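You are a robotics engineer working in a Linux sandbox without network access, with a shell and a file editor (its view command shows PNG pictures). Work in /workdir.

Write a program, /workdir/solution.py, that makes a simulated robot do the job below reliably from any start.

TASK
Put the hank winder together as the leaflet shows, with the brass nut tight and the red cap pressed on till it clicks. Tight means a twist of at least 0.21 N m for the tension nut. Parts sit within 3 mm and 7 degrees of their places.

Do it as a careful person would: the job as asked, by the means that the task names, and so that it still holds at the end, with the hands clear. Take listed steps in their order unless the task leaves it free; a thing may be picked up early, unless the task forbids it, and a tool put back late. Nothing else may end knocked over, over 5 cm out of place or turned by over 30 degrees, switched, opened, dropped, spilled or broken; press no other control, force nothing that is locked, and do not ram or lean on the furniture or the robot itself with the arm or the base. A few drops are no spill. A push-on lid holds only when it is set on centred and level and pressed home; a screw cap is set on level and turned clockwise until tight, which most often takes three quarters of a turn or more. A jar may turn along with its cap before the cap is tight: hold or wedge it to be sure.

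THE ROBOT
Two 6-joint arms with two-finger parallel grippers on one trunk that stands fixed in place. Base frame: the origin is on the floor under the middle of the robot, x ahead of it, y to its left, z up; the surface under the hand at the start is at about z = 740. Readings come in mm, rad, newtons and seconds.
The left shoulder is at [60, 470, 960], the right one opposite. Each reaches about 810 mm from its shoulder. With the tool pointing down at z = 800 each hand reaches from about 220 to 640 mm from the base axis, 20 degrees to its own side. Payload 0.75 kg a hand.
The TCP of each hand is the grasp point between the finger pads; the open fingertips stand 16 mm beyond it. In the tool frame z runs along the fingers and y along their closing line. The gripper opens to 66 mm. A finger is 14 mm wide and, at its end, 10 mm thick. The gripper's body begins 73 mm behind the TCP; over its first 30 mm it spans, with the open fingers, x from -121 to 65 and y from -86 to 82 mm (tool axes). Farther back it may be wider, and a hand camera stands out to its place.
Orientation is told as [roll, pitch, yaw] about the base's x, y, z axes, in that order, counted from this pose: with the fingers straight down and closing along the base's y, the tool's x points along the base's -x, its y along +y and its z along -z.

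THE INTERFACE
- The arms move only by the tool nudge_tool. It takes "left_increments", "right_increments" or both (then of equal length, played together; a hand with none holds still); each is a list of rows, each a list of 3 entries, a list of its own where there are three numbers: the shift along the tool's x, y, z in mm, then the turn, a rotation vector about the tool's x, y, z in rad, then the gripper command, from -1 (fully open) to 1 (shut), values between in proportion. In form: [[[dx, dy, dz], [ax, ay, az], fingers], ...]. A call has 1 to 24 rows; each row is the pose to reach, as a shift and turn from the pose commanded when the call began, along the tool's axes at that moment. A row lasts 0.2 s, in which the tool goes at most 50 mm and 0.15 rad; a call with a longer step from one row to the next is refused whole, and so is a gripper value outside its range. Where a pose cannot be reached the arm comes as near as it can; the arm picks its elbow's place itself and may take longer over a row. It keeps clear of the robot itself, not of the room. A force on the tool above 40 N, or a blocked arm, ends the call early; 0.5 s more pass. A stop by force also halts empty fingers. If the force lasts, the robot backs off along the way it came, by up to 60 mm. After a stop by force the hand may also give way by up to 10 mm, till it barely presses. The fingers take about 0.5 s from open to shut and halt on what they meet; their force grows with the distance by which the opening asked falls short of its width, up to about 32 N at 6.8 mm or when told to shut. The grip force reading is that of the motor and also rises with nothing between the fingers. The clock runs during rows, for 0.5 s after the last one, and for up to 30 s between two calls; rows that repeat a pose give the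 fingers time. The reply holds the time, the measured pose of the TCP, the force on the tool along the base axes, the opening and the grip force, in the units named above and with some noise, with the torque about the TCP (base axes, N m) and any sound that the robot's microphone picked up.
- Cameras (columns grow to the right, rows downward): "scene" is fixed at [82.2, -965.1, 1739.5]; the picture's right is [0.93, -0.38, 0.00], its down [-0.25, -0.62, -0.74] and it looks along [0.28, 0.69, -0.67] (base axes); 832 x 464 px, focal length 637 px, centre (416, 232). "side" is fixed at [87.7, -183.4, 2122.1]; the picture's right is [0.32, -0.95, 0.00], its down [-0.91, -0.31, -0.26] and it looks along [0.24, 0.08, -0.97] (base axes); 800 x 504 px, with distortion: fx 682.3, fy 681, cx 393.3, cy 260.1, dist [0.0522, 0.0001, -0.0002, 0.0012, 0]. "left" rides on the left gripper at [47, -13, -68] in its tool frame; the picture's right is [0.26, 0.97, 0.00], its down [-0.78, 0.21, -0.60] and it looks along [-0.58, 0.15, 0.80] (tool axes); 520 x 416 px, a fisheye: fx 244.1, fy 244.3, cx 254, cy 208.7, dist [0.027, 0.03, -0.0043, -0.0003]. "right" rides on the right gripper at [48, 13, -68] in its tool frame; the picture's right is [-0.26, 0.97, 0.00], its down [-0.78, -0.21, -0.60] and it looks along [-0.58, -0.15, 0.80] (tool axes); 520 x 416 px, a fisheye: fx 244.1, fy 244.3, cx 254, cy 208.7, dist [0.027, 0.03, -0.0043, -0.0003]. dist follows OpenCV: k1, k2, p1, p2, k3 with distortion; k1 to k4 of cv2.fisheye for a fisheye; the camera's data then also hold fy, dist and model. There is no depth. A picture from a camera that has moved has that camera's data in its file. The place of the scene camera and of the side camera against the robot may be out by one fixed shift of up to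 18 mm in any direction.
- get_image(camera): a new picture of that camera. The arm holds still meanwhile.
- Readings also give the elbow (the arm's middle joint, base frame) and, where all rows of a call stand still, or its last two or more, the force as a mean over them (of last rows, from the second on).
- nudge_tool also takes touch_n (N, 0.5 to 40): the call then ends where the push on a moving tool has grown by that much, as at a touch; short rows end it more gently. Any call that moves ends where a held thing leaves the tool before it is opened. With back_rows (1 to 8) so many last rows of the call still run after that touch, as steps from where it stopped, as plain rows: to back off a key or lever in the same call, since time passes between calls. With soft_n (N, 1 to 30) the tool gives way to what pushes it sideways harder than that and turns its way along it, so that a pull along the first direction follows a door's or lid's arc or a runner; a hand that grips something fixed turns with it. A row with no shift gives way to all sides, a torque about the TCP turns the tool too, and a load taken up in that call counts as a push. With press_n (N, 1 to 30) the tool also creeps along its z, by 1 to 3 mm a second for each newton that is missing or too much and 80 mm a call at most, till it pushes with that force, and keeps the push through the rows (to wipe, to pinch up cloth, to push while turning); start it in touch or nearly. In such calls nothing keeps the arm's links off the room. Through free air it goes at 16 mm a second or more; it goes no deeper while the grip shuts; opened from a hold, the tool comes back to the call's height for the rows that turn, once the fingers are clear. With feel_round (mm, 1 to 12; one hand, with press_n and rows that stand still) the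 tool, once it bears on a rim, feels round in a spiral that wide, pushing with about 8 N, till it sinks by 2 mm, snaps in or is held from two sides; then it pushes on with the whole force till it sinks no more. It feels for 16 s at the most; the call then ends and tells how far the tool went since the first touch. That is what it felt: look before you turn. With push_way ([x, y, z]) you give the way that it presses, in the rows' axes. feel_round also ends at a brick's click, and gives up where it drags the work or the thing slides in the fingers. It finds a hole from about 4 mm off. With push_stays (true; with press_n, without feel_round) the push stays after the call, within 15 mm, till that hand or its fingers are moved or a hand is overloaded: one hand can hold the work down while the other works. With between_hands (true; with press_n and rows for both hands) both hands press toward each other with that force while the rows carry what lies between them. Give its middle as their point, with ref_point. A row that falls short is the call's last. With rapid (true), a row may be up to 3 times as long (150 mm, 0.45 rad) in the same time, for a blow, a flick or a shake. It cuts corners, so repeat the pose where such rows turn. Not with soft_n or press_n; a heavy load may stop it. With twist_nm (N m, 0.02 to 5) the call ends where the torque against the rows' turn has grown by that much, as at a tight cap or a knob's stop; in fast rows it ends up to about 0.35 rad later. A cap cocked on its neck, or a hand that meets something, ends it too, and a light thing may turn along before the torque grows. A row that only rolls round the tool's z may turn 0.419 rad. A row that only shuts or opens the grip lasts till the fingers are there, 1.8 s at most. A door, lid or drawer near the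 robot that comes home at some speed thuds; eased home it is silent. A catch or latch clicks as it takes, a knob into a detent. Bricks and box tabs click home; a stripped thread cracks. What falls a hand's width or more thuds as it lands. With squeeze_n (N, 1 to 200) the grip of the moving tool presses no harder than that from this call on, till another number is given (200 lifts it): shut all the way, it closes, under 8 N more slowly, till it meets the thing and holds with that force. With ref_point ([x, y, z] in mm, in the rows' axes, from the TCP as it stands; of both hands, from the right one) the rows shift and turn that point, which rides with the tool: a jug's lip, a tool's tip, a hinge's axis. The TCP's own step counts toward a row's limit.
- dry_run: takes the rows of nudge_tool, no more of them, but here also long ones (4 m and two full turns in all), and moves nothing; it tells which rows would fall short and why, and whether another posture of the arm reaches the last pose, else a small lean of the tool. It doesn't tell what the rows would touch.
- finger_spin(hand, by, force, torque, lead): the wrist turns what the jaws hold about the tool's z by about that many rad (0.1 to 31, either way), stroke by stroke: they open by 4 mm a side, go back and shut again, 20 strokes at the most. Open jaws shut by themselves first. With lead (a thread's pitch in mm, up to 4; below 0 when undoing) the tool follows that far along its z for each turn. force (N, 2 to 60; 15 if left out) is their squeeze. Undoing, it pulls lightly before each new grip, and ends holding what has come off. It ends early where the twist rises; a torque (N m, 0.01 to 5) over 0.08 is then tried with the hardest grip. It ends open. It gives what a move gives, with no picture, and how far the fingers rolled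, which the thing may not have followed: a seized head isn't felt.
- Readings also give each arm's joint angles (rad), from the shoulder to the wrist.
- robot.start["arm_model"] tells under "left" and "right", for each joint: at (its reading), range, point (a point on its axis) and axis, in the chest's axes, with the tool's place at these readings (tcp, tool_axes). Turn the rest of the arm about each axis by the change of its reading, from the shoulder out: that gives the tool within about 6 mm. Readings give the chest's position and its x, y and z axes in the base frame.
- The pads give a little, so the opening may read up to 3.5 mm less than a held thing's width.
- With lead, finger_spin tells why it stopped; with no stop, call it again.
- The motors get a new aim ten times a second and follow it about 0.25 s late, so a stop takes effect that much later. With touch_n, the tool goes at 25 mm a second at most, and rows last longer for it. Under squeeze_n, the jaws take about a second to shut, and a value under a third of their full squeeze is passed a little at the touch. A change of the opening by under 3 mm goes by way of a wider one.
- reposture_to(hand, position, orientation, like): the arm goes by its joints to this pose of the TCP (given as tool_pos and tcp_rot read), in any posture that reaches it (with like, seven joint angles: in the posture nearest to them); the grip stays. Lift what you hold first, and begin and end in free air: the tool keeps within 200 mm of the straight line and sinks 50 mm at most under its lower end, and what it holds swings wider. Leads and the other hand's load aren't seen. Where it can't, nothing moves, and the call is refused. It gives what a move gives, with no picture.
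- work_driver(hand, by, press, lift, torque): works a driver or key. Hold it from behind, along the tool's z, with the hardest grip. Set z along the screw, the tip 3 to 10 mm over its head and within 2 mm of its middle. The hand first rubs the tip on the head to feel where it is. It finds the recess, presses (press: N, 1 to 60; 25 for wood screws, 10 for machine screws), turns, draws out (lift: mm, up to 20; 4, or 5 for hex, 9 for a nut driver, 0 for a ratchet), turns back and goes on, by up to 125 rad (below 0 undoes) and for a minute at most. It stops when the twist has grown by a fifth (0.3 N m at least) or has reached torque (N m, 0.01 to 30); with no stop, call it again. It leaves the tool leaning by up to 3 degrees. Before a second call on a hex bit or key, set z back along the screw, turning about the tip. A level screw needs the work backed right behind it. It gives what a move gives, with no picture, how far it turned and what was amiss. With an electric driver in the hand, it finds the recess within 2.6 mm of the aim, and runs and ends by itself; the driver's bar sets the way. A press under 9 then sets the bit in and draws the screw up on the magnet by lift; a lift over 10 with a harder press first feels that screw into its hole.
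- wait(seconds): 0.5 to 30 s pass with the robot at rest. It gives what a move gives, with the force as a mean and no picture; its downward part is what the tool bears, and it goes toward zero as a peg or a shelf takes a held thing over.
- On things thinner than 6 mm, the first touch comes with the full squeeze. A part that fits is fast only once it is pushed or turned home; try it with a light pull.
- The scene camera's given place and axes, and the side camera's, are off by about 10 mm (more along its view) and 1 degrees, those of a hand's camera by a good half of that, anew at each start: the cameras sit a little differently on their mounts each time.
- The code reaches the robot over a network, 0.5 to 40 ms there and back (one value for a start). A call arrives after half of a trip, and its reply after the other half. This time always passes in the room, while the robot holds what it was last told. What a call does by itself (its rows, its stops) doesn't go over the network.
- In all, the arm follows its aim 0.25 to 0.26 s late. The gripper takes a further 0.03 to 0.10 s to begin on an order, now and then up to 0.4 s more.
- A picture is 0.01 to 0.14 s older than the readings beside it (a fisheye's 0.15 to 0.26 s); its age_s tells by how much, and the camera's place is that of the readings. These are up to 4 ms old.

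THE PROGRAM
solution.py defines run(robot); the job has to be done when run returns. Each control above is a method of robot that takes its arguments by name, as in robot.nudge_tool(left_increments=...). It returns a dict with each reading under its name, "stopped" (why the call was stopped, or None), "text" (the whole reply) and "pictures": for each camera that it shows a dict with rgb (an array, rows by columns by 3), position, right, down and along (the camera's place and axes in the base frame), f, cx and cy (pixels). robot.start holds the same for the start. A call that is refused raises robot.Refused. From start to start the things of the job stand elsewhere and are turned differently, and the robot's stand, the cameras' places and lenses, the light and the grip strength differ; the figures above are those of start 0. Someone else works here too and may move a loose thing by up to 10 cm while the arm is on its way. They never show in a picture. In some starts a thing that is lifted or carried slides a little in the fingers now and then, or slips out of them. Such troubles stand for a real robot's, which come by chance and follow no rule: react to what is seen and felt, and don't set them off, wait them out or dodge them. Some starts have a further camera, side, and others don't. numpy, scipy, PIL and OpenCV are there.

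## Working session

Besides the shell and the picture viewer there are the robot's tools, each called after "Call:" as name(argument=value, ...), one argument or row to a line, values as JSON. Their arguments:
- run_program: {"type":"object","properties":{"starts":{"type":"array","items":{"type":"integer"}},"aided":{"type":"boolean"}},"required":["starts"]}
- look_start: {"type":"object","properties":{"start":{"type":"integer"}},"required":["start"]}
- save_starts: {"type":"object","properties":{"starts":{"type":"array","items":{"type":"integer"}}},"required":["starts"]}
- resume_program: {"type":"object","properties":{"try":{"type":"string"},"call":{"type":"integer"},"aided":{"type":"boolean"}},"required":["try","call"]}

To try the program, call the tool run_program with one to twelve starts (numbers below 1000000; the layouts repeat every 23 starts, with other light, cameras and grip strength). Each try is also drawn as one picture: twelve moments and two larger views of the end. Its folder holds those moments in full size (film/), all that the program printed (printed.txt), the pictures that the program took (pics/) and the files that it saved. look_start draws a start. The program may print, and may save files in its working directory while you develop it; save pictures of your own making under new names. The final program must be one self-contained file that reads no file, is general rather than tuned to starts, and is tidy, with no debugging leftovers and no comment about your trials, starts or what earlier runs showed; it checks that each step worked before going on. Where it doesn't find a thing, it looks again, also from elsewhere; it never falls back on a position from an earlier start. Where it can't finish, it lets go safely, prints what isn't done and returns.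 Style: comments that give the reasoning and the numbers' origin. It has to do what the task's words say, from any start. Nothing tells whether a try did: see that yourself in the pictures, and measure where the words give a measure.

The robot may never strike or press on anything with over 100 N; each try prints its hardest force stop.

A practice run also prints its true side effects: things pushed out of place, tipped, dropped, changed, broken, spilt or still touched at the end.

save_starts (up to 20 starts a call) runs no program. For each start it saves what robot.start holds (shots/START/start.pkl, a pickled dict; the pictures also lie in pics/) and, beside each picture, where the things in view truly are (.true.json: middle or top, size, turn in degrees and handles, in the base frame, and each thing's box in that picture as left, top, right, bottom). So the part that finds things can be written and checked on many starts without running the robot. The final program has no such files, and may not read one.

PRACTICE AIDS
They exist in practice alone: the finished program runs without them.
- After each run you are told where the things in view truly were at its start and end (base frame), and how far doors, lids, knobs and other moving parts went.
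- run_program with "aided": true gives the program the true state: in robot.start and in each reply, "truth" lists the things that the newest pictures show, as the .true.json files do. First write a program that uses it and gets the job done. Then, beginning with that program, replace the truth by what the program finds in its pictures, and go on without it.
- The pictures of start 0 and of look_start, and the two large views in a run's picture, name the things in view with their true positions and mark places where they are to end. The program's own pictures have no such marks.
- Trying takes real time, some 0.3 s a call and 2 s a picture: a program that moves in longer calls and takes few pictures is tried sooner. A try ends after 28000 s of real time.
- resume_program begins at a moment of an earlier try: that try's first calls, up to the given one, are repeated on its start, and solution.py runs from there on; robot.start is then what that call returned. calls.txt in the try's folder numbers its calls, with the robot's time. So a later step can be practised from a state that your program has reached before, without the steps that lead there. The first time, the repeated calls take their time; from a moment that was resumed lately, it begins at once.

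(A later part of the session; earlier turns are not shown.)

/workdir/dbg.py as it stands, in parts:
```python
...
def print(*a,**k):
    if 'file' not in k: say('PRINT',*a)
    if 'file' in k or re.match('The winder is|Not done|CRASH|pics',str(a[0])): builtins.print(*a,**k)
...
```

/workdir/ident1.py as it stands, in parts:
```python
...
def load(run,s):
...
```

View /workdir/runs/028_start1015/film.png

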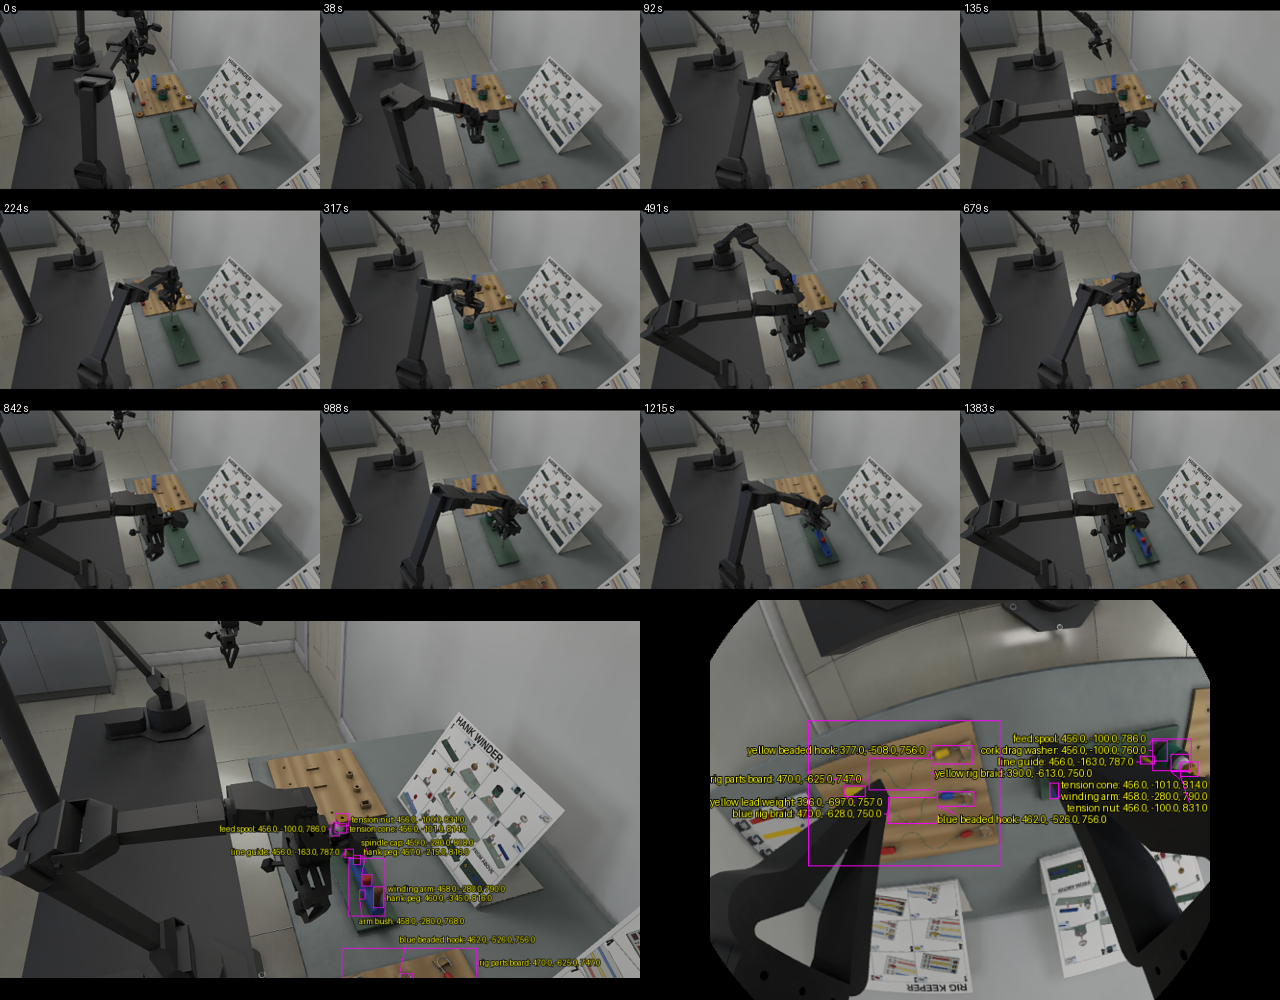

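Call:
run_program(
  starts=[1024,1025,1026,1027,1028,1029,1030,1031,1032,1033,1034,1049],
)

```text
start 1024: the program ran to its end; ended at 1406 s after 902 calls; force stops 0; side effects: none; picture: runs/029_start1024/film.png
truly, at the start (base frame, mm): cork drag washer middle [423.0, -17.0, 755.0], turned -105.0 degrees; feed spool middle [615.0, 253.0, 769.0], turned -25.0 degrees; tension cone middle [559.0, -121.0, 748.0], turned 15.0 degrees; line guide middle [585.0, -28.0, 782.0], turned -87.0 degrees; arm bush middle [585.0, 79.0, 763.0], turned -153.0 degrees; winding arm middle [303.0, -27.0, 748.0], turned -91.0 degrees; hank peg middle [387.0, 241.0, 782.0], turned -166.0 degrees; hank peg middle [497.0, -11.0, 782.0], turned -79.0 degrees; tension nut middle [415.0, 80.0, 758.0], turned 103.0 degrees; spindle cap middle [311.0, 227.0, 749.0], turned -61.0 degrees; winder base middle [460.0, -265.0, 787.0], turned -90.0 degrees; winder parts board middle [490.0, 93.0, 752.0], turned -87.0 degrees
truly, at the end (base frame, mm): cork drag washer middle [460.0, -150.0, 760.0], turned -146.0 degrees; feed spool middle [460.0, -150.0, 786.0], turned 10.0 degrees; tension cone middle [461.0, -150.0, 814.0], turned -179.0 degrees; line guide middle [460.0, -213.0, 787.0], turned -89.0 degrees; arm bush middle [460.0, -330.0, 768.0], turned 141.0 degrees; winding arm middle [460.0, -330.0, 790.0], turned -91.0 degrees; hank peg middle [459.0, -395.0, 816.0], turned 134.0 degrees; hank peg middle [461.0, -265.0, 816.0], turned -107.0 degrees; tension nut middle [460.0, -150.0, 831.0], turned 40.0 degrees; spindle cap middle [460.0, -330.0, 808.0], turned -129.0 degrees; yellow beaded hook middle [377.0, -558.0, 756.0], turned -82.0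 degrees; blue beaded hook middle [462.0, -576.0, 756.0], turned -96.0 degrees; yellow rig braid middle [390.0, -663.0, 750.0]; winder base middle [460.0, -265.0, 787.0], turned -90.0 degrees; blue rig braid middle [470.0, -678.0, 750.0]; rig parts board middle [470.0, -675.0, 747.0], turned -90.0 degrees
The cork washer: not where it was: cork washer.
The winder is put together.

start 1025: the program ran to its end; ended at 1471 s after 839 calls; force stops 0; side effects: winder arm on the floor; picture: runs/029_start1025/film.png
truly, at the start (base frame, mm): cork drag washer middle [471.0, 259.0, 755.0], turned -159.0 degrees; feed spool middle [583.0, 245.0, 769.0], turned 40.0 degrees; tension cone middle [367.0, 89.0, 757.0], turned -107.0 degrees; line guide middle [560.0, -30.0, 782.0], turned -90.0 degrees; arm bush middle [297.0, 188.0, 753.0], turned 90.0 degrees; winding arm middle [488.0, 88.0, 762.0], turned 72.0 degrees; hank peg middle [650.0, 172.0, 773.0], turned 176.0 degrees; hank peg middle [645.0, 121.0, 773.0], turned -131.0 degrees; tension nut middle [349.0, -40.0, 758.0], turned 91.0 degrees; spindle cap middle [367.0, 29.0, 758.0], turned 112.0 degrees; winder parts board middle [470.0, 95.0, 752.0], turned -90.0 degrees; winder base middle [460.0, -265.0, 787.0], turned -90.0 degrees
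truly, at the end (base frame, mm): cork drag washer middle [459.0, -150.0, 760.0], turned -173.0 degrees; feed spool middle [459.0, -150.0, 786.0], turned -171.0 degrees; tension cone middle [459.0, -150.0, 814.0], turned -49.0 degrees; line guide middle [459.0, -213.0, 787.0], turned -89.0 degrees; arm bush middle [459.0, -330.0, 768.0], turned 96.0 degrees; winding arm middle [198.0, -272.0, 14.0], turned 149.0 degrees; hank peg middle [650.0, 172.0, 773.0], turned 176.0 degrees; hank peg middle [645.0, 121.0, 773.0], turned -131.0 degrees; tension nut middle [459.0, -150.0, 831.0], turned 50.0 degrees; spindle cap middle [366.0, 29.0, 758.0], turned 112.0 degrees; yellow beaded hook middle [377.0, -558.0, 756.0], turned -82.0 degrees; blue beaded hook middle [462.0, -576.0, 756.0], turned -96.0 degrees; yellow rig braid middle [390.0, -663.0, 750.0]; winder base middle [459.0, -265.0, 787.0], turned -90.0 degrees; blue rig braid middle [470.0, -678.0, 750.0]; rig parts board middle [470.0, -675.0, 747.0], turned -90.0 degrees
The winding arm: it is not between the fingers.
Not done: the winding arm could not be found. Not on the winder: winding arm, red cap, peg, peg.

start 1026: the program ran to its end; ended at 1437 s after 892 calls; force stops 0; side effects: none; picture: runs/029_start1026/film.png
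truly, at the start (base frame, mm): cork drag washer middle [470.0, 165.0, 755.0], turned -33.0 degrees; feed spool middle [338.0, 352.0, 769.0], turned -98.0 degrees; tension cone middle [607.0, 146.0, 757.0], turned -96.0 degrees; line guide middle [560.0, 70.0, 782.0], turned -90.0 degrees; arm bush middle [303.0, 241.0, 754.0], turned -131.0 degrees; winding arm middle [551.0, 313.0, 764.0], turned -20.0 degrees; hank peg middle [373.0, 234.0, 782.0], turned -60.0 degrees; hank peg middle [625.0, 214.0, 773.0], turned 25.0 degrees; tension nut middle [322.0, 3.0, 749.0], turned -32.0 degrees; spindle cap middle [291.0, 143.0, 749.0], turned -103.0 degrees; winder parts board middle [470.0, 195.0, 752.0], turned -90.0 degrees; winder base middle [460.0, -165.0, 787.0], turned -90.0 degrees
truly, at the end (base frame, mm): cork drag washer middle [459.0, -50.0, 760.0], turned -65.0 degrees; feed spool middle [459.0, -50.0, 786.0], turned 94.0 degrees; tension cone middle [460.0, -50.0, 814.0], turned 112.0 degrees; line guide middle [460.0, -113.0, 787.0], turned -90.0 degrees; arm bush middle [460.0, -229.0, 768.0], turned 163.0 degrees; winding arm middle [460.0, -230.0, 790.0], turned 89.0 degrees; hank peg middle [461.0, -165.0, 816.0], turned -99.0 degrees; hank peg middle [459.0, -295.0, 816.0], turned -54.0 degrees; tension nut middle [460.0, -50.0, 831.0], turned -64.0 degrees; spindle cap middle [460.0, -230.0, 808.0], turned 48.0 degrees; yellow beaded hook middle [377.0, -458.0, 756.0], turned -82.0 degrees; yellow rig braid middle [390.0, -563.0, 750.0]; blue beaded hook middle [462.0, -476.0, 756.0], turned -96.0 degrees; yellow lead weight middle [396.0, -647.0, 757.0], turned -104.0 degrees; blue rig braid middle [470.0, -578.0, 750.0]; rig parts board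 middle [470.0, -575.0, 747.0], turned -90.0 degrees
The winder is put together.

start 1027: the program ran to its end; ended at 1170 s after 697 calls; force stops 0; side effects: none; picture: runs/029_start1027/film.png
truly, at the start (base frame, mm): cork drag washer middle [502.0, -153.0, 746.0], turned -49.0 degrees; feed spool middle [566.0, 204.0, 760.0], turned 40.0 degrees; tension cone middle [345.0, 198.0, 757.0], turned 98.0 degrees; line guide middle [483.0, -76.0, 782.0], turned -90.0 degrees; arm bush middle [341.0, -53.0, 763.0], turned 6.0 degrees; winding arm middle [432.0, 113.0, 761.0], turned 71.0 degrees; hank peg middle [338.0, 111.0, 782.0], turned -92.0 degrees; hank peg middle [285.0, -111.0, 782.0], turned -166.0 degrees; tension nut middle [619.0, -113.0, 749.0], turned 48.0 degrees; spindle cap middle [510.0, 50.0, 758.0], turned 169.0 degrees; winder parts board middle [392.0, 48.0, 752.0], turned -90.0 degrees; winder base middle [410.0, -315.0, 787.0], turned -90.0 degrees
truly, at the end (base frame, mm): cork drag washer middle [409.0, -200.0, 760.0], turned -84.0 degrees; feed spool middle [409.0, -200.0, 786.0], turned -57.0 degrees; tension cone middle [410.0, -200.0, 814.0], turned 21.0 degrees; line guide middle [410.0, -263.0, 787.0], turned -90.0 degrees; arm bush middle [409.0, -380.0, 768.0], turned -45.0 degrees; winding arm middle [409.0, -380.0, 790.0], turned -90.0 degrees; hank peg middle [410.0, -445.0, 816.0], turned -101.0 degrees; hank peg middle [409.0, -315.0, 816.0], turned 158.0 degrees; tension nut middle [409.0, -200.0, 831.0], turned 47.0 degrees; spindle cap middle [410.0, -380.0, 808.0], turned 111.0 degrees; yellow beaded hook middle [327.0, -608.0, 756.0], turned -82.0 degrees; blue beaded hook middle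 [412.0, -626.0, 756.0], turned -96.0 degrees; winder base middle [410.0, -315.0, 787.0], turned -90.0 degrees; yellow rig braid middle [340.0, -713.0, 750.0]; red beaded hook middle [509.0, -612.0, 756.0], turned -76.0 degrees; blue rig braid middle [420.0, -728.0, 750.0]
The winder is put together.

start 1028: the program ran to its end; ended at 1336 s after 822 calls; force stops 0; side effects: none; picture: runs/029_start1028/film.png
truly, at the start (base frame, mm): cork drag washer middle [391.0, -135.0, 754.0], turned 39.0 degrees; feed spool middle [629.0, 194.0, 769.0], turned 134.0 degrees; tension cone middle [349.0, 205.0, 748.0], turned -85.0 degrees; line guide middle [616.0, -91.0, 782.0], turned -91.0 degrees; arm bush middle [399.0, 69.0, 763.0], turned -55.0 degrees; winding arm middle [575.0, -3.0, 757.0], turned -86.0 degrees; hank peg middle [402.0, 247.0, 773.0], turned 58.0 degrees; hank peg middle [342.0, 5.0, 773.0], turned -34.0 degrees; tension nut middle [651.0, -133.0, 758.0], turned -173.0 degrees; spindle cap middle [487.0, 201.0, 758.0], turned -59.0 degrees; winder base middle [510.0, -315.0, 787.0], turned -90.0 degrees; winder parts board middle [529.0, 36.0, 752.0], turned -91.0 degrees
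truly, at the end (base frame, mm): cork drag washer middle [509.0, -200.0, 760.0], turned -12.0 degrees; feed spool middle [510.0, -200.0, 786.0], turned -28.0 degrees; tension cone middle [510.0, -200.0, 814.0], turned 121.0 degrees; line guide middle [510.0, -263.0, 787.0], turned -89.0 degrees; arm bush middle [509.0, -380.0, 768.0], turned -87.0 degrees; winding arm middle [510.0, -380.0, 790.0], turned -91.0 degrees; hank peg middle [511.0, -316.0, 816.0], turned 87.0 degrees; hank peg middle [509.0, -445.0, 816.0], turned -93.0 degrees; tension nut middle [510.0, -200.0, 831.0], turned -135.0 degrees; spindle cap middle [510.0, -380.0, 808.0], turned -96.0 degrees; yellow beaded hook middle [427.0, -608.0, 756.0], turned -82.0 degrees; blue beaded hook middle [512.0, -626.0, 756.0], turned -96.0 degrees; winder base middle [510.0, -315.0, 787.0], turned -90.0 degrees; yellow rig braid middle [440.0, -713.0, 750.0]; blue rig braid middle [520.0, -728.0, 750.0]; rig parts board middle [520.0, -725.0, 747.0], turned -90.0 degrees
The line guide: the fingers closed to 21.2 mm, not to its 12 mm.
The winder is put together.

start 1029: the program ran to its end; ended at 1412 s after 878 calls; force stops 0; side effects: none; picture: runs/029_start1029/film.png
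truly, at the start (base frame, mm): cork drag washer middle [517.0, -48.0, 746.0], turned -131.0 degrees; feed spool middle [530.0, 329.0, 766.0], turned -116.0 degrees; tension cone middle [474.0, 59.0, 757.0], turned 95.0 degrees; line guide middle [510.0, 20.0, 782.0], turned -90.0 degrees; arm bush middle [636.0, 252.0, 754.0], turned 146.0 degrees; winding arm middle [426.0, 275.0, 761.0], turned -98.0 degrees; hank peg middle [363.0, 266.0, 782.0], turned 5.0 degrees; hank peg middle [274.0, 159.0, 773.0], turned 55.0 degrees; tension nut middle [313.0, 306.0, 758.0], turned -162.0 degrees; spindle cap middle [379.0, 66.0, 758.0], turned -93.0 degrees; winder base middle [410.0, -215.0, 787.0], turned -90.0 degrees; winder parts board middle [420.0, 145.0, 752.0], turned -90.0 degrees; winder leaflet middle [742.0, -30.0, 873.0], turned -93.0 degrees
truly, at the end (base frame, mm): cork drag washer middle [410.0, -100.0, 760.0], turned -142.0 degrees; feed spool middle [410.0, -100.0, 786.0], turned -143.0 degrees; tension cone middle [409.0, -100.0, 814.0], turned 47.0 degrees; line guide middle [410.0, -163.0, 787.0], turned -90.0 degrees; arm bush middle [410.0, -280.0, 768.0], turned 70.0 degrees; winding arm middle [410.0, -280.0, 790.0], turned -91.0 degrees; hank peg middle [410.0, -215.0, 816.0], turned -15.0 degrees; hank peg middle [409.0, -345.0, 816.0], turned 74.0 degrees; tension nut middle [410.0, -100.0, 831.0], turned -58.0 degrees; spindle cap middle [410.0, -280.0, 808.0], turned -93.0 degrees; yellow beaded hook middle [327.0, -508.0, 756.0], turned -82.0 degrees; blue beaded hook middle [412.0, -526.0, 756.0], turned -96.0 degrees; yellow rig braid middle [341.0, -613.0, 750.0]; rig parts board middle [420.0, -625.0, 747.0], turned -90.0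 degrees; red beaded hook middle [509.0, -512.0, 756.0], turned -76.0 degrees; yellow lead weight middle [346.0, -697.0, 757.0], turned -104.0 degrees
The nut: not where it was: nut.
The winder is put together.

start 1030: the program ran to its end; ended at 1460 s after 865 calls; force stops 0; side effects: none; picture: runs/029_start1030/film.png
truly, at the start (base frame, mm): cork drag washer middle [395.0, 67.0, 755.0], turned -71.0 degrees; feed spool middle [337.0, 204.0, 769.0], turned 116.0 degrees; tension cone middle [378.0, -49.0, 757.0], turned 25.0 degrees; line guide middle [560.0, -30.0, 782.0], turned -90.0 degrees; arm bush middle [502.0, 29.0, 763.0], turned 80.0 degrees; winding arm middle [374.0, 288.0, 748.0], turned 1.0 degrees; hank peg middle [497.0, 67.0, 782.0], turned -2.0 degrees; hank peg middle [617.0, 206.0, 773.0], turned -16.0 degrees; tension nut middle [492.0, 250.0, 758.0], turned 99.0 degrees; spindle cap middle [602.0, 144.0, 758.0], turned 68.0 degrees; winder base middle [460.0, -265.0, 787.0], turned -90.0 degrees; winder parts board middle [470.0, 95.0, 752.0], turned -90.0 degrees
truly, at the end (base frame, mm): cork drag washer middle [460.0, -149.0, 760.0], turned -101.0 degrees; feed spool middle [459.0, -150.0, 786.0], turned -42.0 degrees; tension cone middle [460.0, -150.0, 814.0], turned -3.0 degrees; line guide middle [460.0, -213.0, 787.0], turned -90.0 degrees; arm bush middle [459.0, -330.0, 768.0], turned 22.0 degrees; winding arm middle [460.0, -330.0, 790.0], turned 88.0 degrees; hank peg middle [458.0, -395.0, 816.0], turned -44.0 degrees; hank peg middle [462.0, -264.0, 816.0], turned -31.0 degrees; tension nut middle [460.0, -150.0, 831.0], turned 19.0 degrees; spindle cap middle [460.0, -330.0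, 808.0], turned -8.0 degrees; yellow beaded hook middle [377.0, -558.0, 756.0], turned -82.0 degrees; blue beaded hook middle [462.0, -576.0, 756.0], turned -96.0 degrees; yellow rig braid middle [390.0, -663.0, 750.0]; winder base middle [460.0, -265.0, 787.0], turned -90.0 degrees; blue rig braid middle [470.0, -678.0, 750.0]; rig parts board middle [470.0, -675.0, 747.0], turned -90.0 degrees
The spool: it is not between the fingers.
The spool: not where it was: spool.
The winder is put together.

start 1031: the program ran to its end; ended at 1620 s after 991 calls; force stops 0; side effects: none; picture: runs/029_start1031/film.png
truly, at the start (base frame, mm): cork drag washer middle [520.0, -17.0, 752.0], turned -112.0 degrees; feed spool middle [640.0, 296.0, 760.0], turned 12.0 degrees; tension cone middle [373.0, 89.0, 757.0], turned -53.0 degrees; line guide middle [495.0, 37.0, 782.0], turned -88.0 degrees; arm bush middle [289.0, 3.0, 763.0], turned 130.0 degrees; winding arm middle [387.0, 236.0, 765.0], turned 90.0 degrees; hank peg middle [276.0, 337.0, 773.0], turned -162.0 degrees; hank peg middle [594.0, 202.0, 773.0], turned -15.0 degrees; tension nut middle [608.0, 78.0, 749.0], turned 84.0 degrees; spindle cap middle [336.0, -68.0, 749.0], turned -178.0 degrees; winder base middle [410.0, -215.0, 787.0], turned -90.0 degrees; winder parts board middle [400.0, 159.0, 752.0], turned -88.0 degrees
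truly, at the end (base frame, mm): cork drag washer middle [409.0, -101.0, 760.0], turned -32.0 degrees; feed spool middle [409.0, -101.0, 786.0], turned -149.0 degrees; tension cone middle [408.0, -100.0, 814.0], turned -8.0 degrees; line guide middle [409.0, -163.0, 787.0], turned -90.0 degrees; arm bush middle [410.0, -280.0, 768.0], turned 100.0 degrees; winding arm middle [409.0, -280.0, 790.0], turned 91.0 degrees; hank peg middle [411.0, -345.0, 816.0], turned -151.0 degrees; hank peg middle [408.0, -215.0, 816.0], turned -67.0 degrees; tension nut middle [409.0, -100.0, 831.0], turned 19.0 degrees; spindle cap middle [409.0, -280.0, 808.0], turned 156.0 degrees; yellow beaded hook middle [327.0, -508.0, 756.0], turned -82.0 degrees; blue beaded hook middle [412.0, -526.0, 756.0], turned -96.0 degrees; yellow rig braid middle [340.0, -613.0, 750.0]; blue rig braid middle [420.0, -628.0, 750.0]; rig parts board middle [420.0, -625.0, 747.0], turned -90.0 degrees; red beaded hook middle [509.0, -512.0, 756.0], turned -76.0 degrees
The cork washer: not where it was: cork washer.
The winder is put together.

start 1032: the program ran to its end; ended at 1492 s after 908 calls; force stops 0; side effects: none; picture: runs/029_start1032/film.png
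truly, at the start (base frame, mm): cork drag washer middle [306.0, 146.0, 746.0], turned -57.0 degrees; feed spool middle [410.0, 281.0, 766.0], turned 170.0 degrees; tension cone middle [544.0, 21.0, 757.0], turned -136.0 degrees; line guide middle [560.0, -30.0, 782.0], turned -90.0 degrees; arm bush middle [426.0, 186.0, 763.0], turned -94.0 degrees; winding arm middle [624.0, 255.0, 756.0], turned -170.0 degrees; hank peg middle [462.0, 80.0, 782.0], turned 81.0 degrees; hank peg middle [639.0, 185.0, 773.0], turned -71.0 degrees; tension nut middle [311.0, 246.0, 749.0], turned 40.0 degrees; spindle cap middle [608.0, 47.0, 758.0], turned 30.0 degrees; winder parts board middle [470.0, 95.0, 752.0], turned -90.0 degrees; winder base middle [460.0, -265.0, 787.0], turned -90.0 degrees; winder leaflet middle [759.0, -97.0, 873.0], turned -89.0 degrees
truly, at the end (base frame, mm): cork drag washer middle [460.0, -149.0, 760.0], turned -122.0 degrees; feed spool middle [460.0, -150.0, 786.0], turned -147.0 degrees; tension cone middle [460.0, -150.0, 814.0], turned -173.0 degrees; line guide middle [460.0, -213.0, 787.0], turned -90.0 degrees; arm bush middle [460.0, -330.0, 768.0], turned -159.0 degrees; winding arm middle [460.0, -330.0, 790.0], turned 90.0 degrees; hank peg middle [459.0, -395.0, 816.0], turned 45.0 degrees; hank peg middle [460.0, -265.0, 816.0], turned -132.0 degrees; tension nut middle [460.0, -150.0, 831.0], turned -44.0 degrees; spindle cap middle [460.0, -330.0, 808.0], turned -74.0 degrees; yellow beaded hook middle [377.0, -558.0, 756.0], turned -82.0 degrees; blue beaded hook middle [462.0, -576.0, 756.0], turned -96.0 degrees; yellow rig braid middle [390.0, -663.0, 750.0]; winder base middle [460.0, -265.0, 787.0], turned -90.0 degrees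; blue rig braid middle [470.0, -678.0, 750.0]; rig parts board middle [470.0, -675.0, 747.0], turned -90.0 degrees
The cone: the fingers are held up.
The nut: not where it was: nut.
The winding arm: it is not between the fingers.
The winder is put together.

start 1033: the program ran to its end; ended at 1163 s after 580 calls; force stops 0; side effects: winder nut on the floor; picture: runs/029_start1033/film.png
truly, at the start (base frame, mm): cork drag washer middle [399.0, -28.0, 755.0], turned -90.0 degrees; feed spool middle [359.0, 280.0, 766.0], turned -62.0 degrees; tension cone middle [433.0, 271.0, 755.0], turned 172.0 degrees; line guide middle [560.0, -30.0, 782.0], turned -90.0 degrees; arm bush middle [396.0, 68.0, 763.0], turned -173.0 degrees; winding arm middle [637.0, 51.0, 748.0], turned -96.0 degrees; hank peg middle [381.0, -73.0, 782.0], turned -175.0 degrees; hank peg middle [379.0, -117.0, 773.0], turned 92.0 degrees; tension nut middle [321.0, 169.0, 753.0], turned -91.0 degrees; spindle cap middle [307.0, -158.0, 749.0], turned 32.0 degrees; winder parts board middle [470.0, 95.0, 752.0], turned -90.0 degrees; winder base middle [460.0, -265.0, 787.0], turned -90.0 degrees
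truly, at the end (base frame, mm): cork drag washer middle [460.0, -149.0, 760.0], turned -93.0 degrees; feed spool middle [460.0, -150.0, 786.0], turned 143.0 degrees; tension cone middle [460.0, -150.0, 814.0], turned -4.0 degrees; line guide middle [560.0, -30.0, 782.0], turned -90.0 degrees; arm bush middle [396.0, 68.0, 763.0], turned -173.0 degrees; winding arm middle [637.0, 51.0, 748.0], turned -96.0 degrees; hank peg middle [381.0, -73.0, 782.0], turned -175.0 degrees; hank peg middle [379.0, -117.0, 773.0], turned 92.0 degrees; tension nut middle [749.0, 804.0, 16.0], turned 47.0 degrees; spindle cap middle [307.0, -158.0, 749.0], turned 32.0 degrees; yellow beaded hook middle [377.0, -558.0, 756.0], turned -82.0 degrees; blue beaded hook middle [462.0, -576.0, 756.0], turned -96.0 degrees; yellow rig braid middle [390.0, -663.0, 750.0]; winder base middle [460.0, -265.0, 787.0], turned -90.0 degrees; blue rig braid middle [470.0, -678.0, 750.0]; rig parts board middle [470.0, -675.0, 747.0], turned -90.0 degrees
The nut: it is not between the fingers.
Not done: the nut could not be found. Not on the winder: nut, line guide, bush, winding arm, red cap, peg, peg.

start 1034: the program ran to its end; ended at 1365 s after 817 calls; force stops 0; side effects: none; picture: runs/029_start1034/film.png
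truly, at the start (base frame, mm): cork drag washer middle [320.0, -76.0, 752.0], turned 1.0 degrees; feed spool middle [601.0, 228.0, 766.0], turned -165.0 degrees; tension cone middle [390.0, 191.0, 757.0], turned -20.0 degrees; line guide middle [560.0, -80.0, 782.0], turned -90.0 degrees; arm bush middle [307.0, 185.0, 753.0], turned 80.0 degrees; winding arm middle [460.0, 85.0, 765.0], turned -90.0 degrees; hank peg middle [644.0, 108.0, 749.0], turned -80.0 degrees; hank peg middle [638.0, -29.0, 773.0], turned -46.0 degrees; tension nut middle [433.0, -33.0, 758.0], turned 33.0 degrees; spindle cap middle [618.0, -161.0, 749.0], turned 31.0 degrees; winder base middle [460.0, -315.0, 787.0], turned -90.0 degrees; winder parts board middle [470.0, 45.0, 752.0], turned -90.0 degrees
truly, at the end (base frame, mm): cork drag washer middle [457.0, -200.0, 760.0], turned -41.0 degrees; feed spool middle [458.0, -200.0, 786.0], turned -84.0 degrees; tension cone middle [458.0, -200.0, 814.0], turned 58.0 degrees; line guide middle [458.0, -263.0, 787.0], turned 91.0 degrees; arm bush middle [459.0, -379.0, 768.0], turned -127.0 degrees; winding arm middle [459.0, -380.0, 790.0], turned -89.0 degrees; hank peg middle [460.0, -445.0, 816.0], turned -105.0 degrees; hank peg middle [458.0, -315.0, 816.0], turned -164.0 degrees; tension nut middle [458.0, -200.0, 831.0], turned -14.0 degrees; spindle cap middle [459.0, -380.0, 808.0], turned -36.0 degrees; yellow beaded hook middle [377.0, -608.0, 756.0], turned -82.0 degrees; blue beaded hook middle [462.0, -626.0, 756.0], turned -96.0 degrees; winder base middle [459.0, -315.0, 787.0], turned -89.0 degrees; yellow rig braid middle [390.0, -713.0, 750.0]; red beaded hook middle [559.0, -612.0, 756.0], turned -76.0 degrees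; blue rig braid middle [470.0, -728.0, 750.0]
The winder is put together.

start 1049: the program ran to its end; ended at 1356 s after 766 calls; force stops 0; side effects: none; picture: runs/029_start1049/film.png
truly, at the start (base frame, mm): cork drag washer middle [470.0, 165.0, 755.0], turned -33.0 degrees; feed spool middle [338.0, 352.0, 769.0], turned -98.0 degrees; tension cone middle [607.0, 146.0, 757.0], turned -96.0 degrees; line guide middle [560.0, 70.0, 782.0], turned -90.0 degrees; arm bush middle [303.0, 241.0, 754.0], turned -131.0 degrees; winding arm middle [551.0, 313.0, 764.0], turned -20.0 degrees; hank peg middle [373.0, 234.0, 782.0], turned -60.0 degrees; hank peg middle [625.0, 214.0, 773.0], turned 25.0 degrees; tension nut middle [322.0, 3.0, 749.0], turned -32.0 degrees; spindle cap middle [291.0, 143.0, 749.0], turned -103.0 degrees; winder parts board middle [470.0, 195.0, 752.0], turned -90.0 degrees; winder base middle [460.0, -165.0, 787.0], turned -90.0 degrees
truly, at the end (base frame, mm): cork drag washer middle [459.0, -49.0, 760.0], turned -9.0 degrees; feed spool middle [459.0, -50.0, 786.0], turned 12.0 degrees; tension cone middle [459.0, -50.0, 814.0], turned -113.0 degrees; line guide middle [459.0, -113.0, 787.0], turned -90.0 degrees; arm bush middle [459.0, -231.0, 768.0], turned 147.0 degrees; winding arm middle [459.0, -230.0, 790.0], turned -90.0 degrees; hank peg middle [371.0, 235.0, 782.0], turned -61.0 degrees; hank peg middle [625.0, 214.0, 773.0], turned 25.0 degrees; tension nut middle [459.0, -50.0, 831.0], turned -66.0 degrees; spindle cap middle [291.0, 143.0, 749.0], turned -103.0 degrees; yellow beaded hook middle [377.0, -458.0, 756.0], turned -82.0 degrees; yellow rig braid middle [390.0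, -563.0, 750.0]; blue beaded hook middle [462.0, -476.0, 756.0], turned -96.0 degrees; yellow lead weight middle [396.0, -647.0, 757.0], turned -104.0 degrees; blue rig braid middle [470.0, -578.0, 750.0]; rig parts board middle [470.0, -575.0, 747.0], turned -90.0 degrees
The bush: not where it was: bush.
The red cap: no way to take hold of it at [288. 143. 750.].
The red cap: no way to take hold of it at [289. 143. 750.].
The red cap: no way to take hold of it at [289. 143. 750.].
The red cap: no way to take hold of it at [289. 143. 750.].
The red cap: no way to take hold of it at [289. 143. 749.].
The red cap: no way to take hold of it at [289. 143. 750.].
The red cap: no way to take hold of it at [289. 143. 750.].
The red cap: no way to take hold of it at [289. 143. 750.].
The red cap: no way to take hold of it at [289. 142. 750.].
The red cap: no way to take hold of it at [289. 143. 749.].
The red cap: no way to take hold of it at [289. 142. 750.].
The red cap: no way to take hold of it at [289. 142. 749.].
Not done: the red cap could not be found. Not on the winder: red cap, peg, peg.
```

```bash
cd /workdir
ls runs/029_start1025/pics | head -5; for r in 029_start1025 029_start1033; do python - <<E
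import json,glob
for f in sorted(glob.glob('runs/$r/pics/*.json'))[17:]:
    d=json.load(open(f)); print(f.split('/')[-1], [round(x) for x in d['position']], end=' | ')
print()
E
done; cat mont.py; cat src/d_hand.py
```

```text
000_left.json
000_left.png
000_right.json
000_right.png
000_scene.json
080_left.json [525, 232, 961] | 085_left.json [506, 242, 921] | 090_left.json [500, 43, 956] | 093_left.json [563, 113, 941] | 097_left.json [344, -72, 965] | 100_left.json [396, 225, 942] | 105_left.json [419, 275, 863] | 119_left.json [346, -7, 851] | 132_left.json [349, -5, 869] | 139_right.json [437, -33, 870] | 150_right.json [476, -194, 947] | 172_right.json [478, -196, 842] | 178_right.json [481, -196, 879] | 184_left.json [511, 258, 871] | 197_left.json [376, -2, 850] | 207_left.json [377, -6, 881] | 214_right.json [385, -87, 902] | 224_right.json [417, -177, 963] | 245_right.json [417, -176, 869] | 250_right.json [420, -174, 920] | 254_right.json [328, 28, 858] | 268_right.json [399, -178, 934] | 289_right.json [401, -176, 881] | 295_right.json [398, -175, 918] | 298_right.json [312, -75, 875] | 311_right.json [416, -176, 949] | 324_right.json [418, -175, 924] | 329_right.json [416, -177, 963] | 334_right.json [506, -166, 952] | 425_right.json [510, -158, 960] | 429_right.json [558, -52, 933] | 443_right.json [322, -149, 882] | 454_right.json [324, -150, 927] | 458_right.json [287, -152, 918] | 471_right.json [447, -265, 907] | 514_right.json [447, -262, 860] | 520_right.json [448, -262, 929] | 524_right.json [353, -110, 1124] | 527_right.json [479, -150, 935] | 532_left.json [303, 171, 884] | 548_left.json [278, -63, 806] | 559_left.json [275, -60, 827] | 565_right.json [309, -43, 886] | 579_right.json [412, -338, 929] | 597_right.json [411, -339, 848] | 602_right.json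 [412, -340, 895] | 607_right.json [461, -32, 845] | 626_right.json [326, -96, 808] | 637_right.json [321, -97, 821] | 642_right.json [344, -262, 862] | 656_right.json [352, -110, 1123] | 659_right.json [316, -218, 952] | 664_right.json [396, -304, 937] | 667_right.json [442, -187, 992] | 670_right.json [317, -64, 934] | 674_right.json [530, -396, 954] | 677_right.json [489, -378, 873] | 680_right.json [548, -357, 874] | 683_right.json [614, -262, 874] | 686_right.json [597, -82, 949] | 689_right.json [542, -124, 938] | 695_right.json [206, -117, 915] | 699_right.json [300, 76, 965] | 702_right.json [389, 76, 955] | 708_left.json [303, 376, 919] | 711_left.json [368, 351, 921] | 715_left.json [632, 342, 949] | 718_left.json [641, 285, 918] | 722_left.json [610, 210, 876] | 725_left.json [587, 194, 876] | 730_left.json [255, 27, 928] | 733_left.json [285, 114, 966] | 736_left.json [186, 346, 918] | 739_left.json [285, 360, 914] | 742_left.json [282, 262, 904] | 746_left.json [594, 100, 891] | 753_right.json [535, -84, 841] | 757_right.json [642, -135, 865] | 761_right.json [267, -581, 912] | 765_right.json [163, -518, 924] | 769_right.json [175, -522, 938] | 773_right.json [582, -172, 893] | 778_right.json [503, -73, 842] | 782_right.json [598, -83, 929] | 785_right.json [493, -300, 1004] | 788_right.json [424, -211, 951] | 792_right.json [376, -300, 985] | 795_right.json [329, -197, 948] | 798_right.json [467, -234, 934] | 802_right.json [334, -331, 995] | 806_right.json [191, -249, 946] | 809_right.json [375, -288, 948] | 813_right.json [365, -175, 971] | 816_right.json [433, -186, 952] | 819_right.json [466, -138, 915] | 823_right.json [551, -20, 962] | 826_right.json [488, -17, 971] | 829_right.json [375, -83, 965] | 832_right.json [350, -43, 948] | 835_right.json [409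, -49, 916] | 840_left.json [237, 253, 945] | 843_left.json [424, 236, 965] | 846_left.json [519, 240, 955] | 849_left.json [570, 97, 961] | 852_left.json [558, 98, 962] | 856_left.json [544, 104, 951] | 859_left.json [425, -14, 968] | 862_left.json [438, 200, 942] | 868_right.json [568, -130, 878] | 872_right.json [634, -162, 918] | 877_right.json [611, -87, 939] | 880_right.json [538, -108, 956] | 883_right.json [643, -214, 948] | 887_right.json [520, -195, 926] | 891_right.json [412, -346, 1000] | 895_right.json [521, -380, 986] | 898_right.json [493, -272, 984] | 
082_left.json [639, 337, 948] | 087_left.json [513, 186, 940] | 090_left.json [480, 132, 924] | 095_left.json [514, 150, 943] | 099_left.json [256, -62, 930] | 102_left.json [267, 131, 955] | 109_right.json [357, -43, 868] | 121_right.json [418, -165, 948] | 165_right.json [419, -164, 844] | 171_right.json [417, -162, 880] | 178_left.json [366, 240, 909] | 192_left.json [377, 32, 859] | 204_left.json [382, 28, 894] | 211_right.json [367, -46, 888] | 225_right.json [410, -170, 953] | 249_right.json [411, -171, 864] | 254_right.json [411, -171, 910] | 260_left.json [446, 251, 888] | 273_left.json [310, 51, 853] | 283_left.json [309, 52, 876] | 290_right.json [308, -25, 872] | 300_right.json [411, -168, 943] | 320_right.json [415, -168, 892] | 325_right.json [416, -167, 933] | 332_left.json [240, 160, 841] | 348_right.json [350, -102, 1106] | 353_left.json [282, 203, 947] | 357_left.json [396, 175, 937] | 360_left.json [297, 62, 989] | 364_left.json [368, 322, 953] | 371_right.json [473, -392, 966] | 374_right.json [481, -374, 868] | 377_right.json [542, -313, 916] | 380_right.json [629, -243, 868] | 384_right.json [545, -9, 956] | 387_right.json [487, -11, 976] | 393_right.json [214, -129, 914] | 397_right.json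 [373, 57, 970] | 400_right.json [382, 88, 954] | 407_left.json [294, 364, 930] | 410_left.json [435, 431, 875] | 413_left.json [588, 441, 869] | 416_left.json [630, 203, 958] | 419_left.json [617, 211, 876] | 423_left.json [460, 39, 971] | 426_left.json [369, 47, 958] | 431_left.json [363, 149, 972] | 434_left.json [459, 86, 904] | 438_right.json [455, -85, 899] | 442_right.json [534, -161, 862] | 445_right.json [567, -172, 892] | 449_right.json [496, -76, 937] | 455_left.json [467, 44, 900] | 458_left.json [478, 126, 901] | 462_left.json [451, 7, 905] | 466_left.json [601, 139, 918] | 470_left.json [534, 6, 917] | 475_right.json [501, -147, 889] | 479_right.json [578, -222, 850] | 482_right.json [470, -197, 1027] | 485_right.json [420, -83, 1010] | 489_right.json [516, -276, 973] | 494_left.json [283, 203, 945] | 498_left.json [397, 175, 938] | 501_left.json [296, 62, 988] | 505_left.json [367, 321, 954] | 512_right.json [377, -281, 949] | 515_right.json [366, -166, 963] | 518_right.json [446, -157, 955] | 521_right.json [509, -123, 941] | 525_right.json [590, -73, 942] | 529_right.json [408, -94, 931] | 532_right.json [324, -94, 964] | 537_right.json [208, 55, 912] | 540_right.json [281, 112, 870] | 545_left.json [247, 231, 950] | 548_left.json [436, 292, 966] | 551_left.json [512, 290, 948] | 554_left.json [517, 185, 946] | 558_left.json [573, 139, 944] | 561_left.json [508, 144, 951] | 567_left.json [242, 25, 918] | 570_left.json [202, 122, 914] | 575_right.json [466, -136, 897] | 579_right.json [570, -181, 891] | 583_right.json [509, -36, 941] | 586_right.json [523, -22, 951] | 590_right.json [455, 52, 928] | 597_left.json [507, 130, 903] | 602_right.json [488, -122, 907] | 605_right.json [541, -205, 891] | 612_left.json [472, 25, 855] | 615_left.json [501, 32, 872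] | 620_right.json [486, -113, 876] | 624_right.json [580, -180, 893] | 627_right.json [492, -184, 1023] | 630_right.json [421, -85, 1016] | 634_right.json [444, -283, 970] | 
import sys,cv2,glob,numpy as np
def mont(files,cols=4,scale=1.0,out='v/m.png'):
    ims=[]
    for f in files:
        im=cv2.imread(f) if isinstance(f,str) else f
        im=cv2.resize(im,None,fx=scale,fy=scale,interpolation=cv2.INTER_AREA if scale<1 else cv2.INTER_CUBIC)
        if isinstance(f,str): cv2.putText(im,f.split('/')[-1][:-4],(4,14),0,.5,(0,255,255),1)
        ims.append(im)
    H=max(i.shape[0] for i in ims);W=max(i.shape[1] for i in ims)
    ims=[np.pad(i,((0,H-i.shape[0]),(0,W-i.shape[1]),(0,0))) for i in ims]
    while len(ims)%cols: ims.append(ims[0]*0)
    cv2.imwrite(out,np.vstack([np.hstack(ims[i:i+cols]) for i in range(0,len(ims),cols)]))
if __name__=='__main__':
    mont(sys.argv[4:],int(sys.argv[1]),float(sys.argv[2]),sys.argv[3])
# ------------------------------------------------------------------------------------------------ the hands

def friction_band(q):
    """Middle and half width of the range of (command - angle) in which each joint sticks.

    Measured by driving the joints to and fro. The shoulder's grows with the arm's weight, so with its reach.
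    """
    lever = 306 * np.sin(q[1] + 0.196) + FOREARM * np.sin(q[1] + q[2])
    middle = np.array([0, 0.5 - 0.0022 * lever, -0.35, 0, -0.15, 0])
    half = np.array([0.14, 0.62 + 0.001 * lever, 0.45, 0.05, 0.18, 0.13])
    return middle * DEG, half * DEG


class Load:
    """A part in the fingers, and its pose in tool axes. It stands in for the grasp as that has turned out."""

    def __init__(self, part, grasp, tool):
        self.part, self.opening, self.width = part, grasp.opening, grasp.width
        self.origin, self.pose = tool @ inv(grasp.tool), inv(grasp.tool)

    @property
    def tool(self):
        return inv(self.pose)


class Hand:
    """One arm. Its joints are springs with dry friction; the readings tell exactly where they have got to."""

    def __init__(self, robot, side, calibration, sounds):
        self.robot, self.side, self.calibration, self.sounds = robot, side, calibration, sounds
        self.slots = slice(0, 15) if side == "left" else slice(15, 30)
        self.casts = []
        self.note(robot.start)
        self.lead = friction_band(self.q)[0]  # how far each joint's command is believed to be ahead of its angle
        self.ways = np.zeros(6)  # which way each joint went when that was last known
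        self.friction = np.ones(6)  # this arm's bands against the usual ones; learnt as it goes
        self.opening = OPEN
        self.load = None

    def note(self, reading):
        self.reading = reading
        self.q = inverse(self.side, read_pose(reading, self.side))
        self.width = reading[self.side + "_width"]
        self.listen(reading)

    def listen(self, reply):
        self.sounds += " ".join(re.findall(r"heard:(.*)", reply.get("text", ""))).replace(",", " ").split()

    def tool_at(self, q):
        error = self.calibration.state[self.slots]
        return at(error[6:9]) @ forward(self.side, q + error[:6])

    def joints_for(self, T, least_elbow=STRAIGHTEST):
        error = self.calibration.state[self.slots]
        return inverse(self.side, at(-error[6:9]) @ T, least_elbow + error[2]) - error[:6]

    @property
    def tool(self):
        return self.tool_at(self.q)

    @property
    def holding(self):
        return self.load is not None and self.width > self.load.width - 6

    @property
    def slack(self):
        """A resting shoulder sticks till its command has gone on by up to 0.45 degrees: so many mm at the tool."""
        return 0.45 * DEG * max(norm((place_of(self.tool) - SHOULDER[self.side])[:2]), 400)

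    @property
    def bearing(self):
        """Whether something pushes the tool up; on a free way down, the joints' friction reads as about 5 N."""
        return self.reading[self.side + "_ft_force"][2] > 5.5

    def band(self, q):
        middle, half = friction_band(q)
        return middle, half * self.friction

    def send(self, steps, **options):
        """One call, from poses relative to the last command. False if it was stopped."""
        rows = [[place_of(step).tolist(), turn_of(step).tolist(), 1 - 2 * self.opening / OPEN] for step in steps]
        try:
            self.note(self.robot.nudge_tool(**{self.side + "_increments": rows}, **options))
        except self.robot.Refused as refusal:
            raise Trouble(f"a move was refused ({refusal})") from None
        if self.reading["stopped"]:  # the command is then the measured pose
            self.lead, self.ways = np.zeros((2, 6))
        return not self.reading["stopped"]

    def commands(self, path):
        """Commands for the rows of path, and the way that each joint goes last. Each leads by its friction."""
        middle, half = self.band(self.q)
        angles, ways, commands = self.q, 0, [self.q + self.lead]
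        wanted = self.q + np.clip(self.lead, middle - half, middle + half)
        for q in path:
            middle, half = self.band(q)
            moves = abs(q - angles) > 0.025 * DEG
            ways = np.where(moves, np.sign(q - angles), ways)
            wanted = np.where(moves, q + middle + ways * half, wanted)
            angles = np.where(moves, q, angles)
            # Where a joint turns back its command leaps, and a row may take only 50 mm and 0.15 rad.
            step = inv(forward(self.side, commands[-1])) @ forward(self.side, wanted)
            excess = max(1, norm(place_of(step)) / 45, norm(turn_of(step)) / 0.135)
            commands.append(commands[-1] + (wanted - commands[-1]) / excess)
        return np.array(commands), ways

    def learn(self, before, ways):
        """After a move through free air: a joint that has turned back shows how wide its band is."""
        middle, half = self.band(self.q)
        if norm(self.q - before) < 0.15:
            excess = ways * (self.lead - middle) / half - 1
            learnt = self.friction * (1 + (ways * self.ways < 0) * np.clip(0.25 * excess, -0.15, 0.15))
            self.friction = np.clip(learnt, 0.5, 1.8)
            middle, half = self.band(self.q)
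        # A joint that has moved trails at the band's edge; one that has not is somewhere within the band.
        moved = (ways != 0) & (abs(self.q - before) > 0.06 * DEG)
        self.lead = np.where(moved, middle + ways * half, np.clip(self.lead, middle - half, middle + half))
        self.ways = np.where(moved, ways, self.ways)

    def play(self, path, pressing=False, **options):
        """Take the joints through the rows of path. False if something has stopped them.

        pressing: the tool may be held up. It then pushes with 1 to 2 N for each mm that it falls short, and the
        next call takes that push off again.
        """
        path, stops = list(path), 0
        while path:
            before, rows, path = self.q, path[:24], path[24:]
            commands, ways = self.commands(rows)
            poses = forward(self.side, commands)
            arrived = self.send(inv(poses[0]) @ poses[1:], **options)
            if arrived:
                self.lead = commands[-1] - self.q
                if not pressing:
                    self.learn(before, ways)
            if self.load and not self.holding:
                raise Trouble("it is not between the fingers")
            if not arrived:
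                stops += 1
                if self.q[2] > STRETCHED or stops > 2:
                    return False
                path = rows[norm(np.array(rows) - self.q).argmin():] + rows[-1:] + path
        return True

    def line(self, goal, pace, start=None, least_elbow=STRAIGHTEST):
        """Joint rows that take the wrist straight to a tool pose, gently at both ends; pace is in mm a row."""
        q = np.array([self.q if start is None else self.joints_for(start), self.joints_for(goal)])
        ends = self.tool_at(q)
        wrists = place_of(ends) - WRIST_TO_TCP * axis_of(ends)
        length = max(norm(wrists[1] - wrists[0]) + WRIST_TO_TCP * angle(*axis_of(ends)),
                     280 * abs(q[1] - q[0])[3:].sum())  # so the wrist's joints turn by under 0.1 rad a row
        count = int(length / pace) + 3
        speeds = np.minimum(np.minimum(np.arange(count) + 1, count - np.arange(count)), 3)
        shares = (np.cumsum(speeds) / speeds.sum())[:, None]
        poses = self.tool_at(q[0] + shares * (q[1] - q[0]))
        poses[:, :3, 3] = wrists[0] + shares * (wrists[1] - wrists[0]) + WRIST_TO_TCP * axis_of(poses)
        return self.joints_for(poses, least_elbow)

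    def go(self, goal, pace=8.0, **options):
        path = self.line(goal, pace)
        return self.play([*path, path[-1]], **options)

    def miss(self, goal, point):
        """How far a point that rides with the tool is from where it would be with the tool at goal."""
        return apply(self.tool, point) - apply(goal, point)

    def steer(self, goal, point, sink, **options):
        """A small move that puts point where goal has it; sideways only, unless it is to sink.

        Turning back, the shoulder and the elbow miss by some mm. So the elbow rests and the shoulder only ever sinks,
        while the waist and the wrist, which have little friction, make up the rest with a lean of under a degree.
        """
        def error(q):
            T = self.tool_at(q)
            return np.r_[(apply(goal, point) - apply(T, point)) * (1, 1, sink), 25 * turn_of(goal @ inv(T))]

        q, joints = self.q, np.eye(6)[[0, 1, 3, 4, 5] if sink else [0, 3, 4, 5]]
        for _ in range(2):
            slopes = np.array([error(q) - error(q + 1e-3 * joint) for joint in joints]) / 1e-3
            q = q + np.linalg.solve(slopes @ slopes.T + 50 * np.eye(len(joints)), slopes @ error(q)) @ joints
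        return self.play([q] * 2, **options)

    def settle(self, goal, point, tolerance):
        """In free air, from above: correct until point is within tolerance of its goal sideways, and not above it."""
        for _ in range(6):
            miss = self.miss(goal, point)
            if norm(miss[:2]) > 4 or miss[2] > 12:
                self.go(at(max(miss[2] - 12, min(miss[2], 4)) * Z) @ goal)
            elif miss[2] > 1.2 or norm(miss[:2]) > tolerance:
                self.steer(goal, point, miss[2] > 1.2)
            else:
                break

    def lower(self, goal, point, step, way=Z):
        """Go down to goal step by step, or until the tool is held up. Gives the height that is left.

        In long steps the elbow joins in, which makes them less exact.
        """
        left, long = self.miss(goal, point)[2], step > 5
        for height in [*np.linspace(left, 0, max(int(np.ceil(left / step)), 0) + 1)[1:], -2]:
            if height < 0 and (long or left < 1.8 or self.bearing):
                break  # the step beyond the goal is only for a shoulder that still sticks
            aim = at(height / way[2] * way) @ goal
            arrived = self.go(aim, 5, pressing=True) if long else self.steer(aim, point, True, pressing=True)
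            left = self.miss(goal, point)[2]
            if left > height + self.slack * (1 if self.bearing else 2) + 4 * long or not arrived:
                break
        return left

    def roll(self, turn, step, **options):
        """Turn the last joint alone, by step a row; all else keeps its command."""
        command = self.q + self.lead + turn * np.eye(6)[5]
        arrived = self.send(about(Z, np.linspace(0, turn, int(abs(turn) / step) + 2)[1:]), **options)
        if arrived:
            self.lead = command - self.q
        return arrived

    def grip(self, opening, **options):
        self.opening = opening
        self.play([self.q] * 3, **options)

    def look(self):
        """A picture is up to 0.26 s old, so the arm first gets time to settle."""
        self.note(self.robot.wait(seconds=0.5))
        reply = self.robot.get_image(camera=self.side)
        self.listen(reply)
        view = View(self, reply["pictures"][self.side])
        view.balance()
        return view
```

```bash
cd /workdir && A=runs/029_start1025/pics; B=runs/029_start1033/pics; python mont.py 3 0.8 v/m.png $A/626_right.png $A/637_right.png $A/642_right.png $B/332_left.png $B/353_left.png $B/357_left.png; sed -n 600,632p runs/029_start1025/calls.txt | tr '\n' ';'; echo; sed -n 305,330p runs/029_start1033/calls.txt | tr '\n' ';'
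```

```text
600 988.1 s nudge_tool;601 990.5 s nudge_tool;602 991.5 s wait;603 991.5 s get_image;604 994.9 s nudge_tool;605 995.9 s wait;606 995.9 s get_image;607 1001.4 s nudge_tool;608 1002.7 s nudge_tool;609 1003.7 s wait;610 1003.7 s get_image;611 1009.3 s nudge_tool;612 1010.3 s wait;613 1010.3 s get_image;614 1014.7 s nudge_tool;615 1015.8 s wait;616 1015.8 s get_image;617 1021.5 s nudge_tool;618 1023.0 s nudge_tool;619 1024.0 s wait;620 1024.0 s get_image;621 1028.0 s nudge_tool;622 1029.1 s wait;623 1029.1 s get_image;624 1032.3 s nudge_tool;625 1033.3 s wait;626 1033.3 s get_image;627 1036.9 s nudge_tool;628 1038.0 s wait;629 1038.0 s get_image;630 1042.6 s nudge_tool;631 1043.6 s wait;632 1043.6 s get_image;
305 560.5 s get_image;306 564.8 s nudge_tool;307 568.8 s nudge_tool;308 569.8 s wait;309 569.8 s get_image;310 575.2 s nudge_tool;311 576.1 s nudge_tool;312 577.2 s wait;313 577.2 s get_image;314 581.1 s nudge_tool;315 582.1 s wait;316 582.2 s get_image;317 587.6 s nudge_tool;318 588.7 s nudge_tool;319 589.8 s wait;320 589.8 s get_image;321 595.4 s nudge_tool;322 596.9 s nudge_tool;323 602.2 s nudge_tool;324 603.4 s nudge_tool;325 604.4 s wait;326 604.4 s get_image;327 608.9 s nudge_tool;328 609.9 s wait;329 609.9 s get_image;330 612.7 s nudge_tool;
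```

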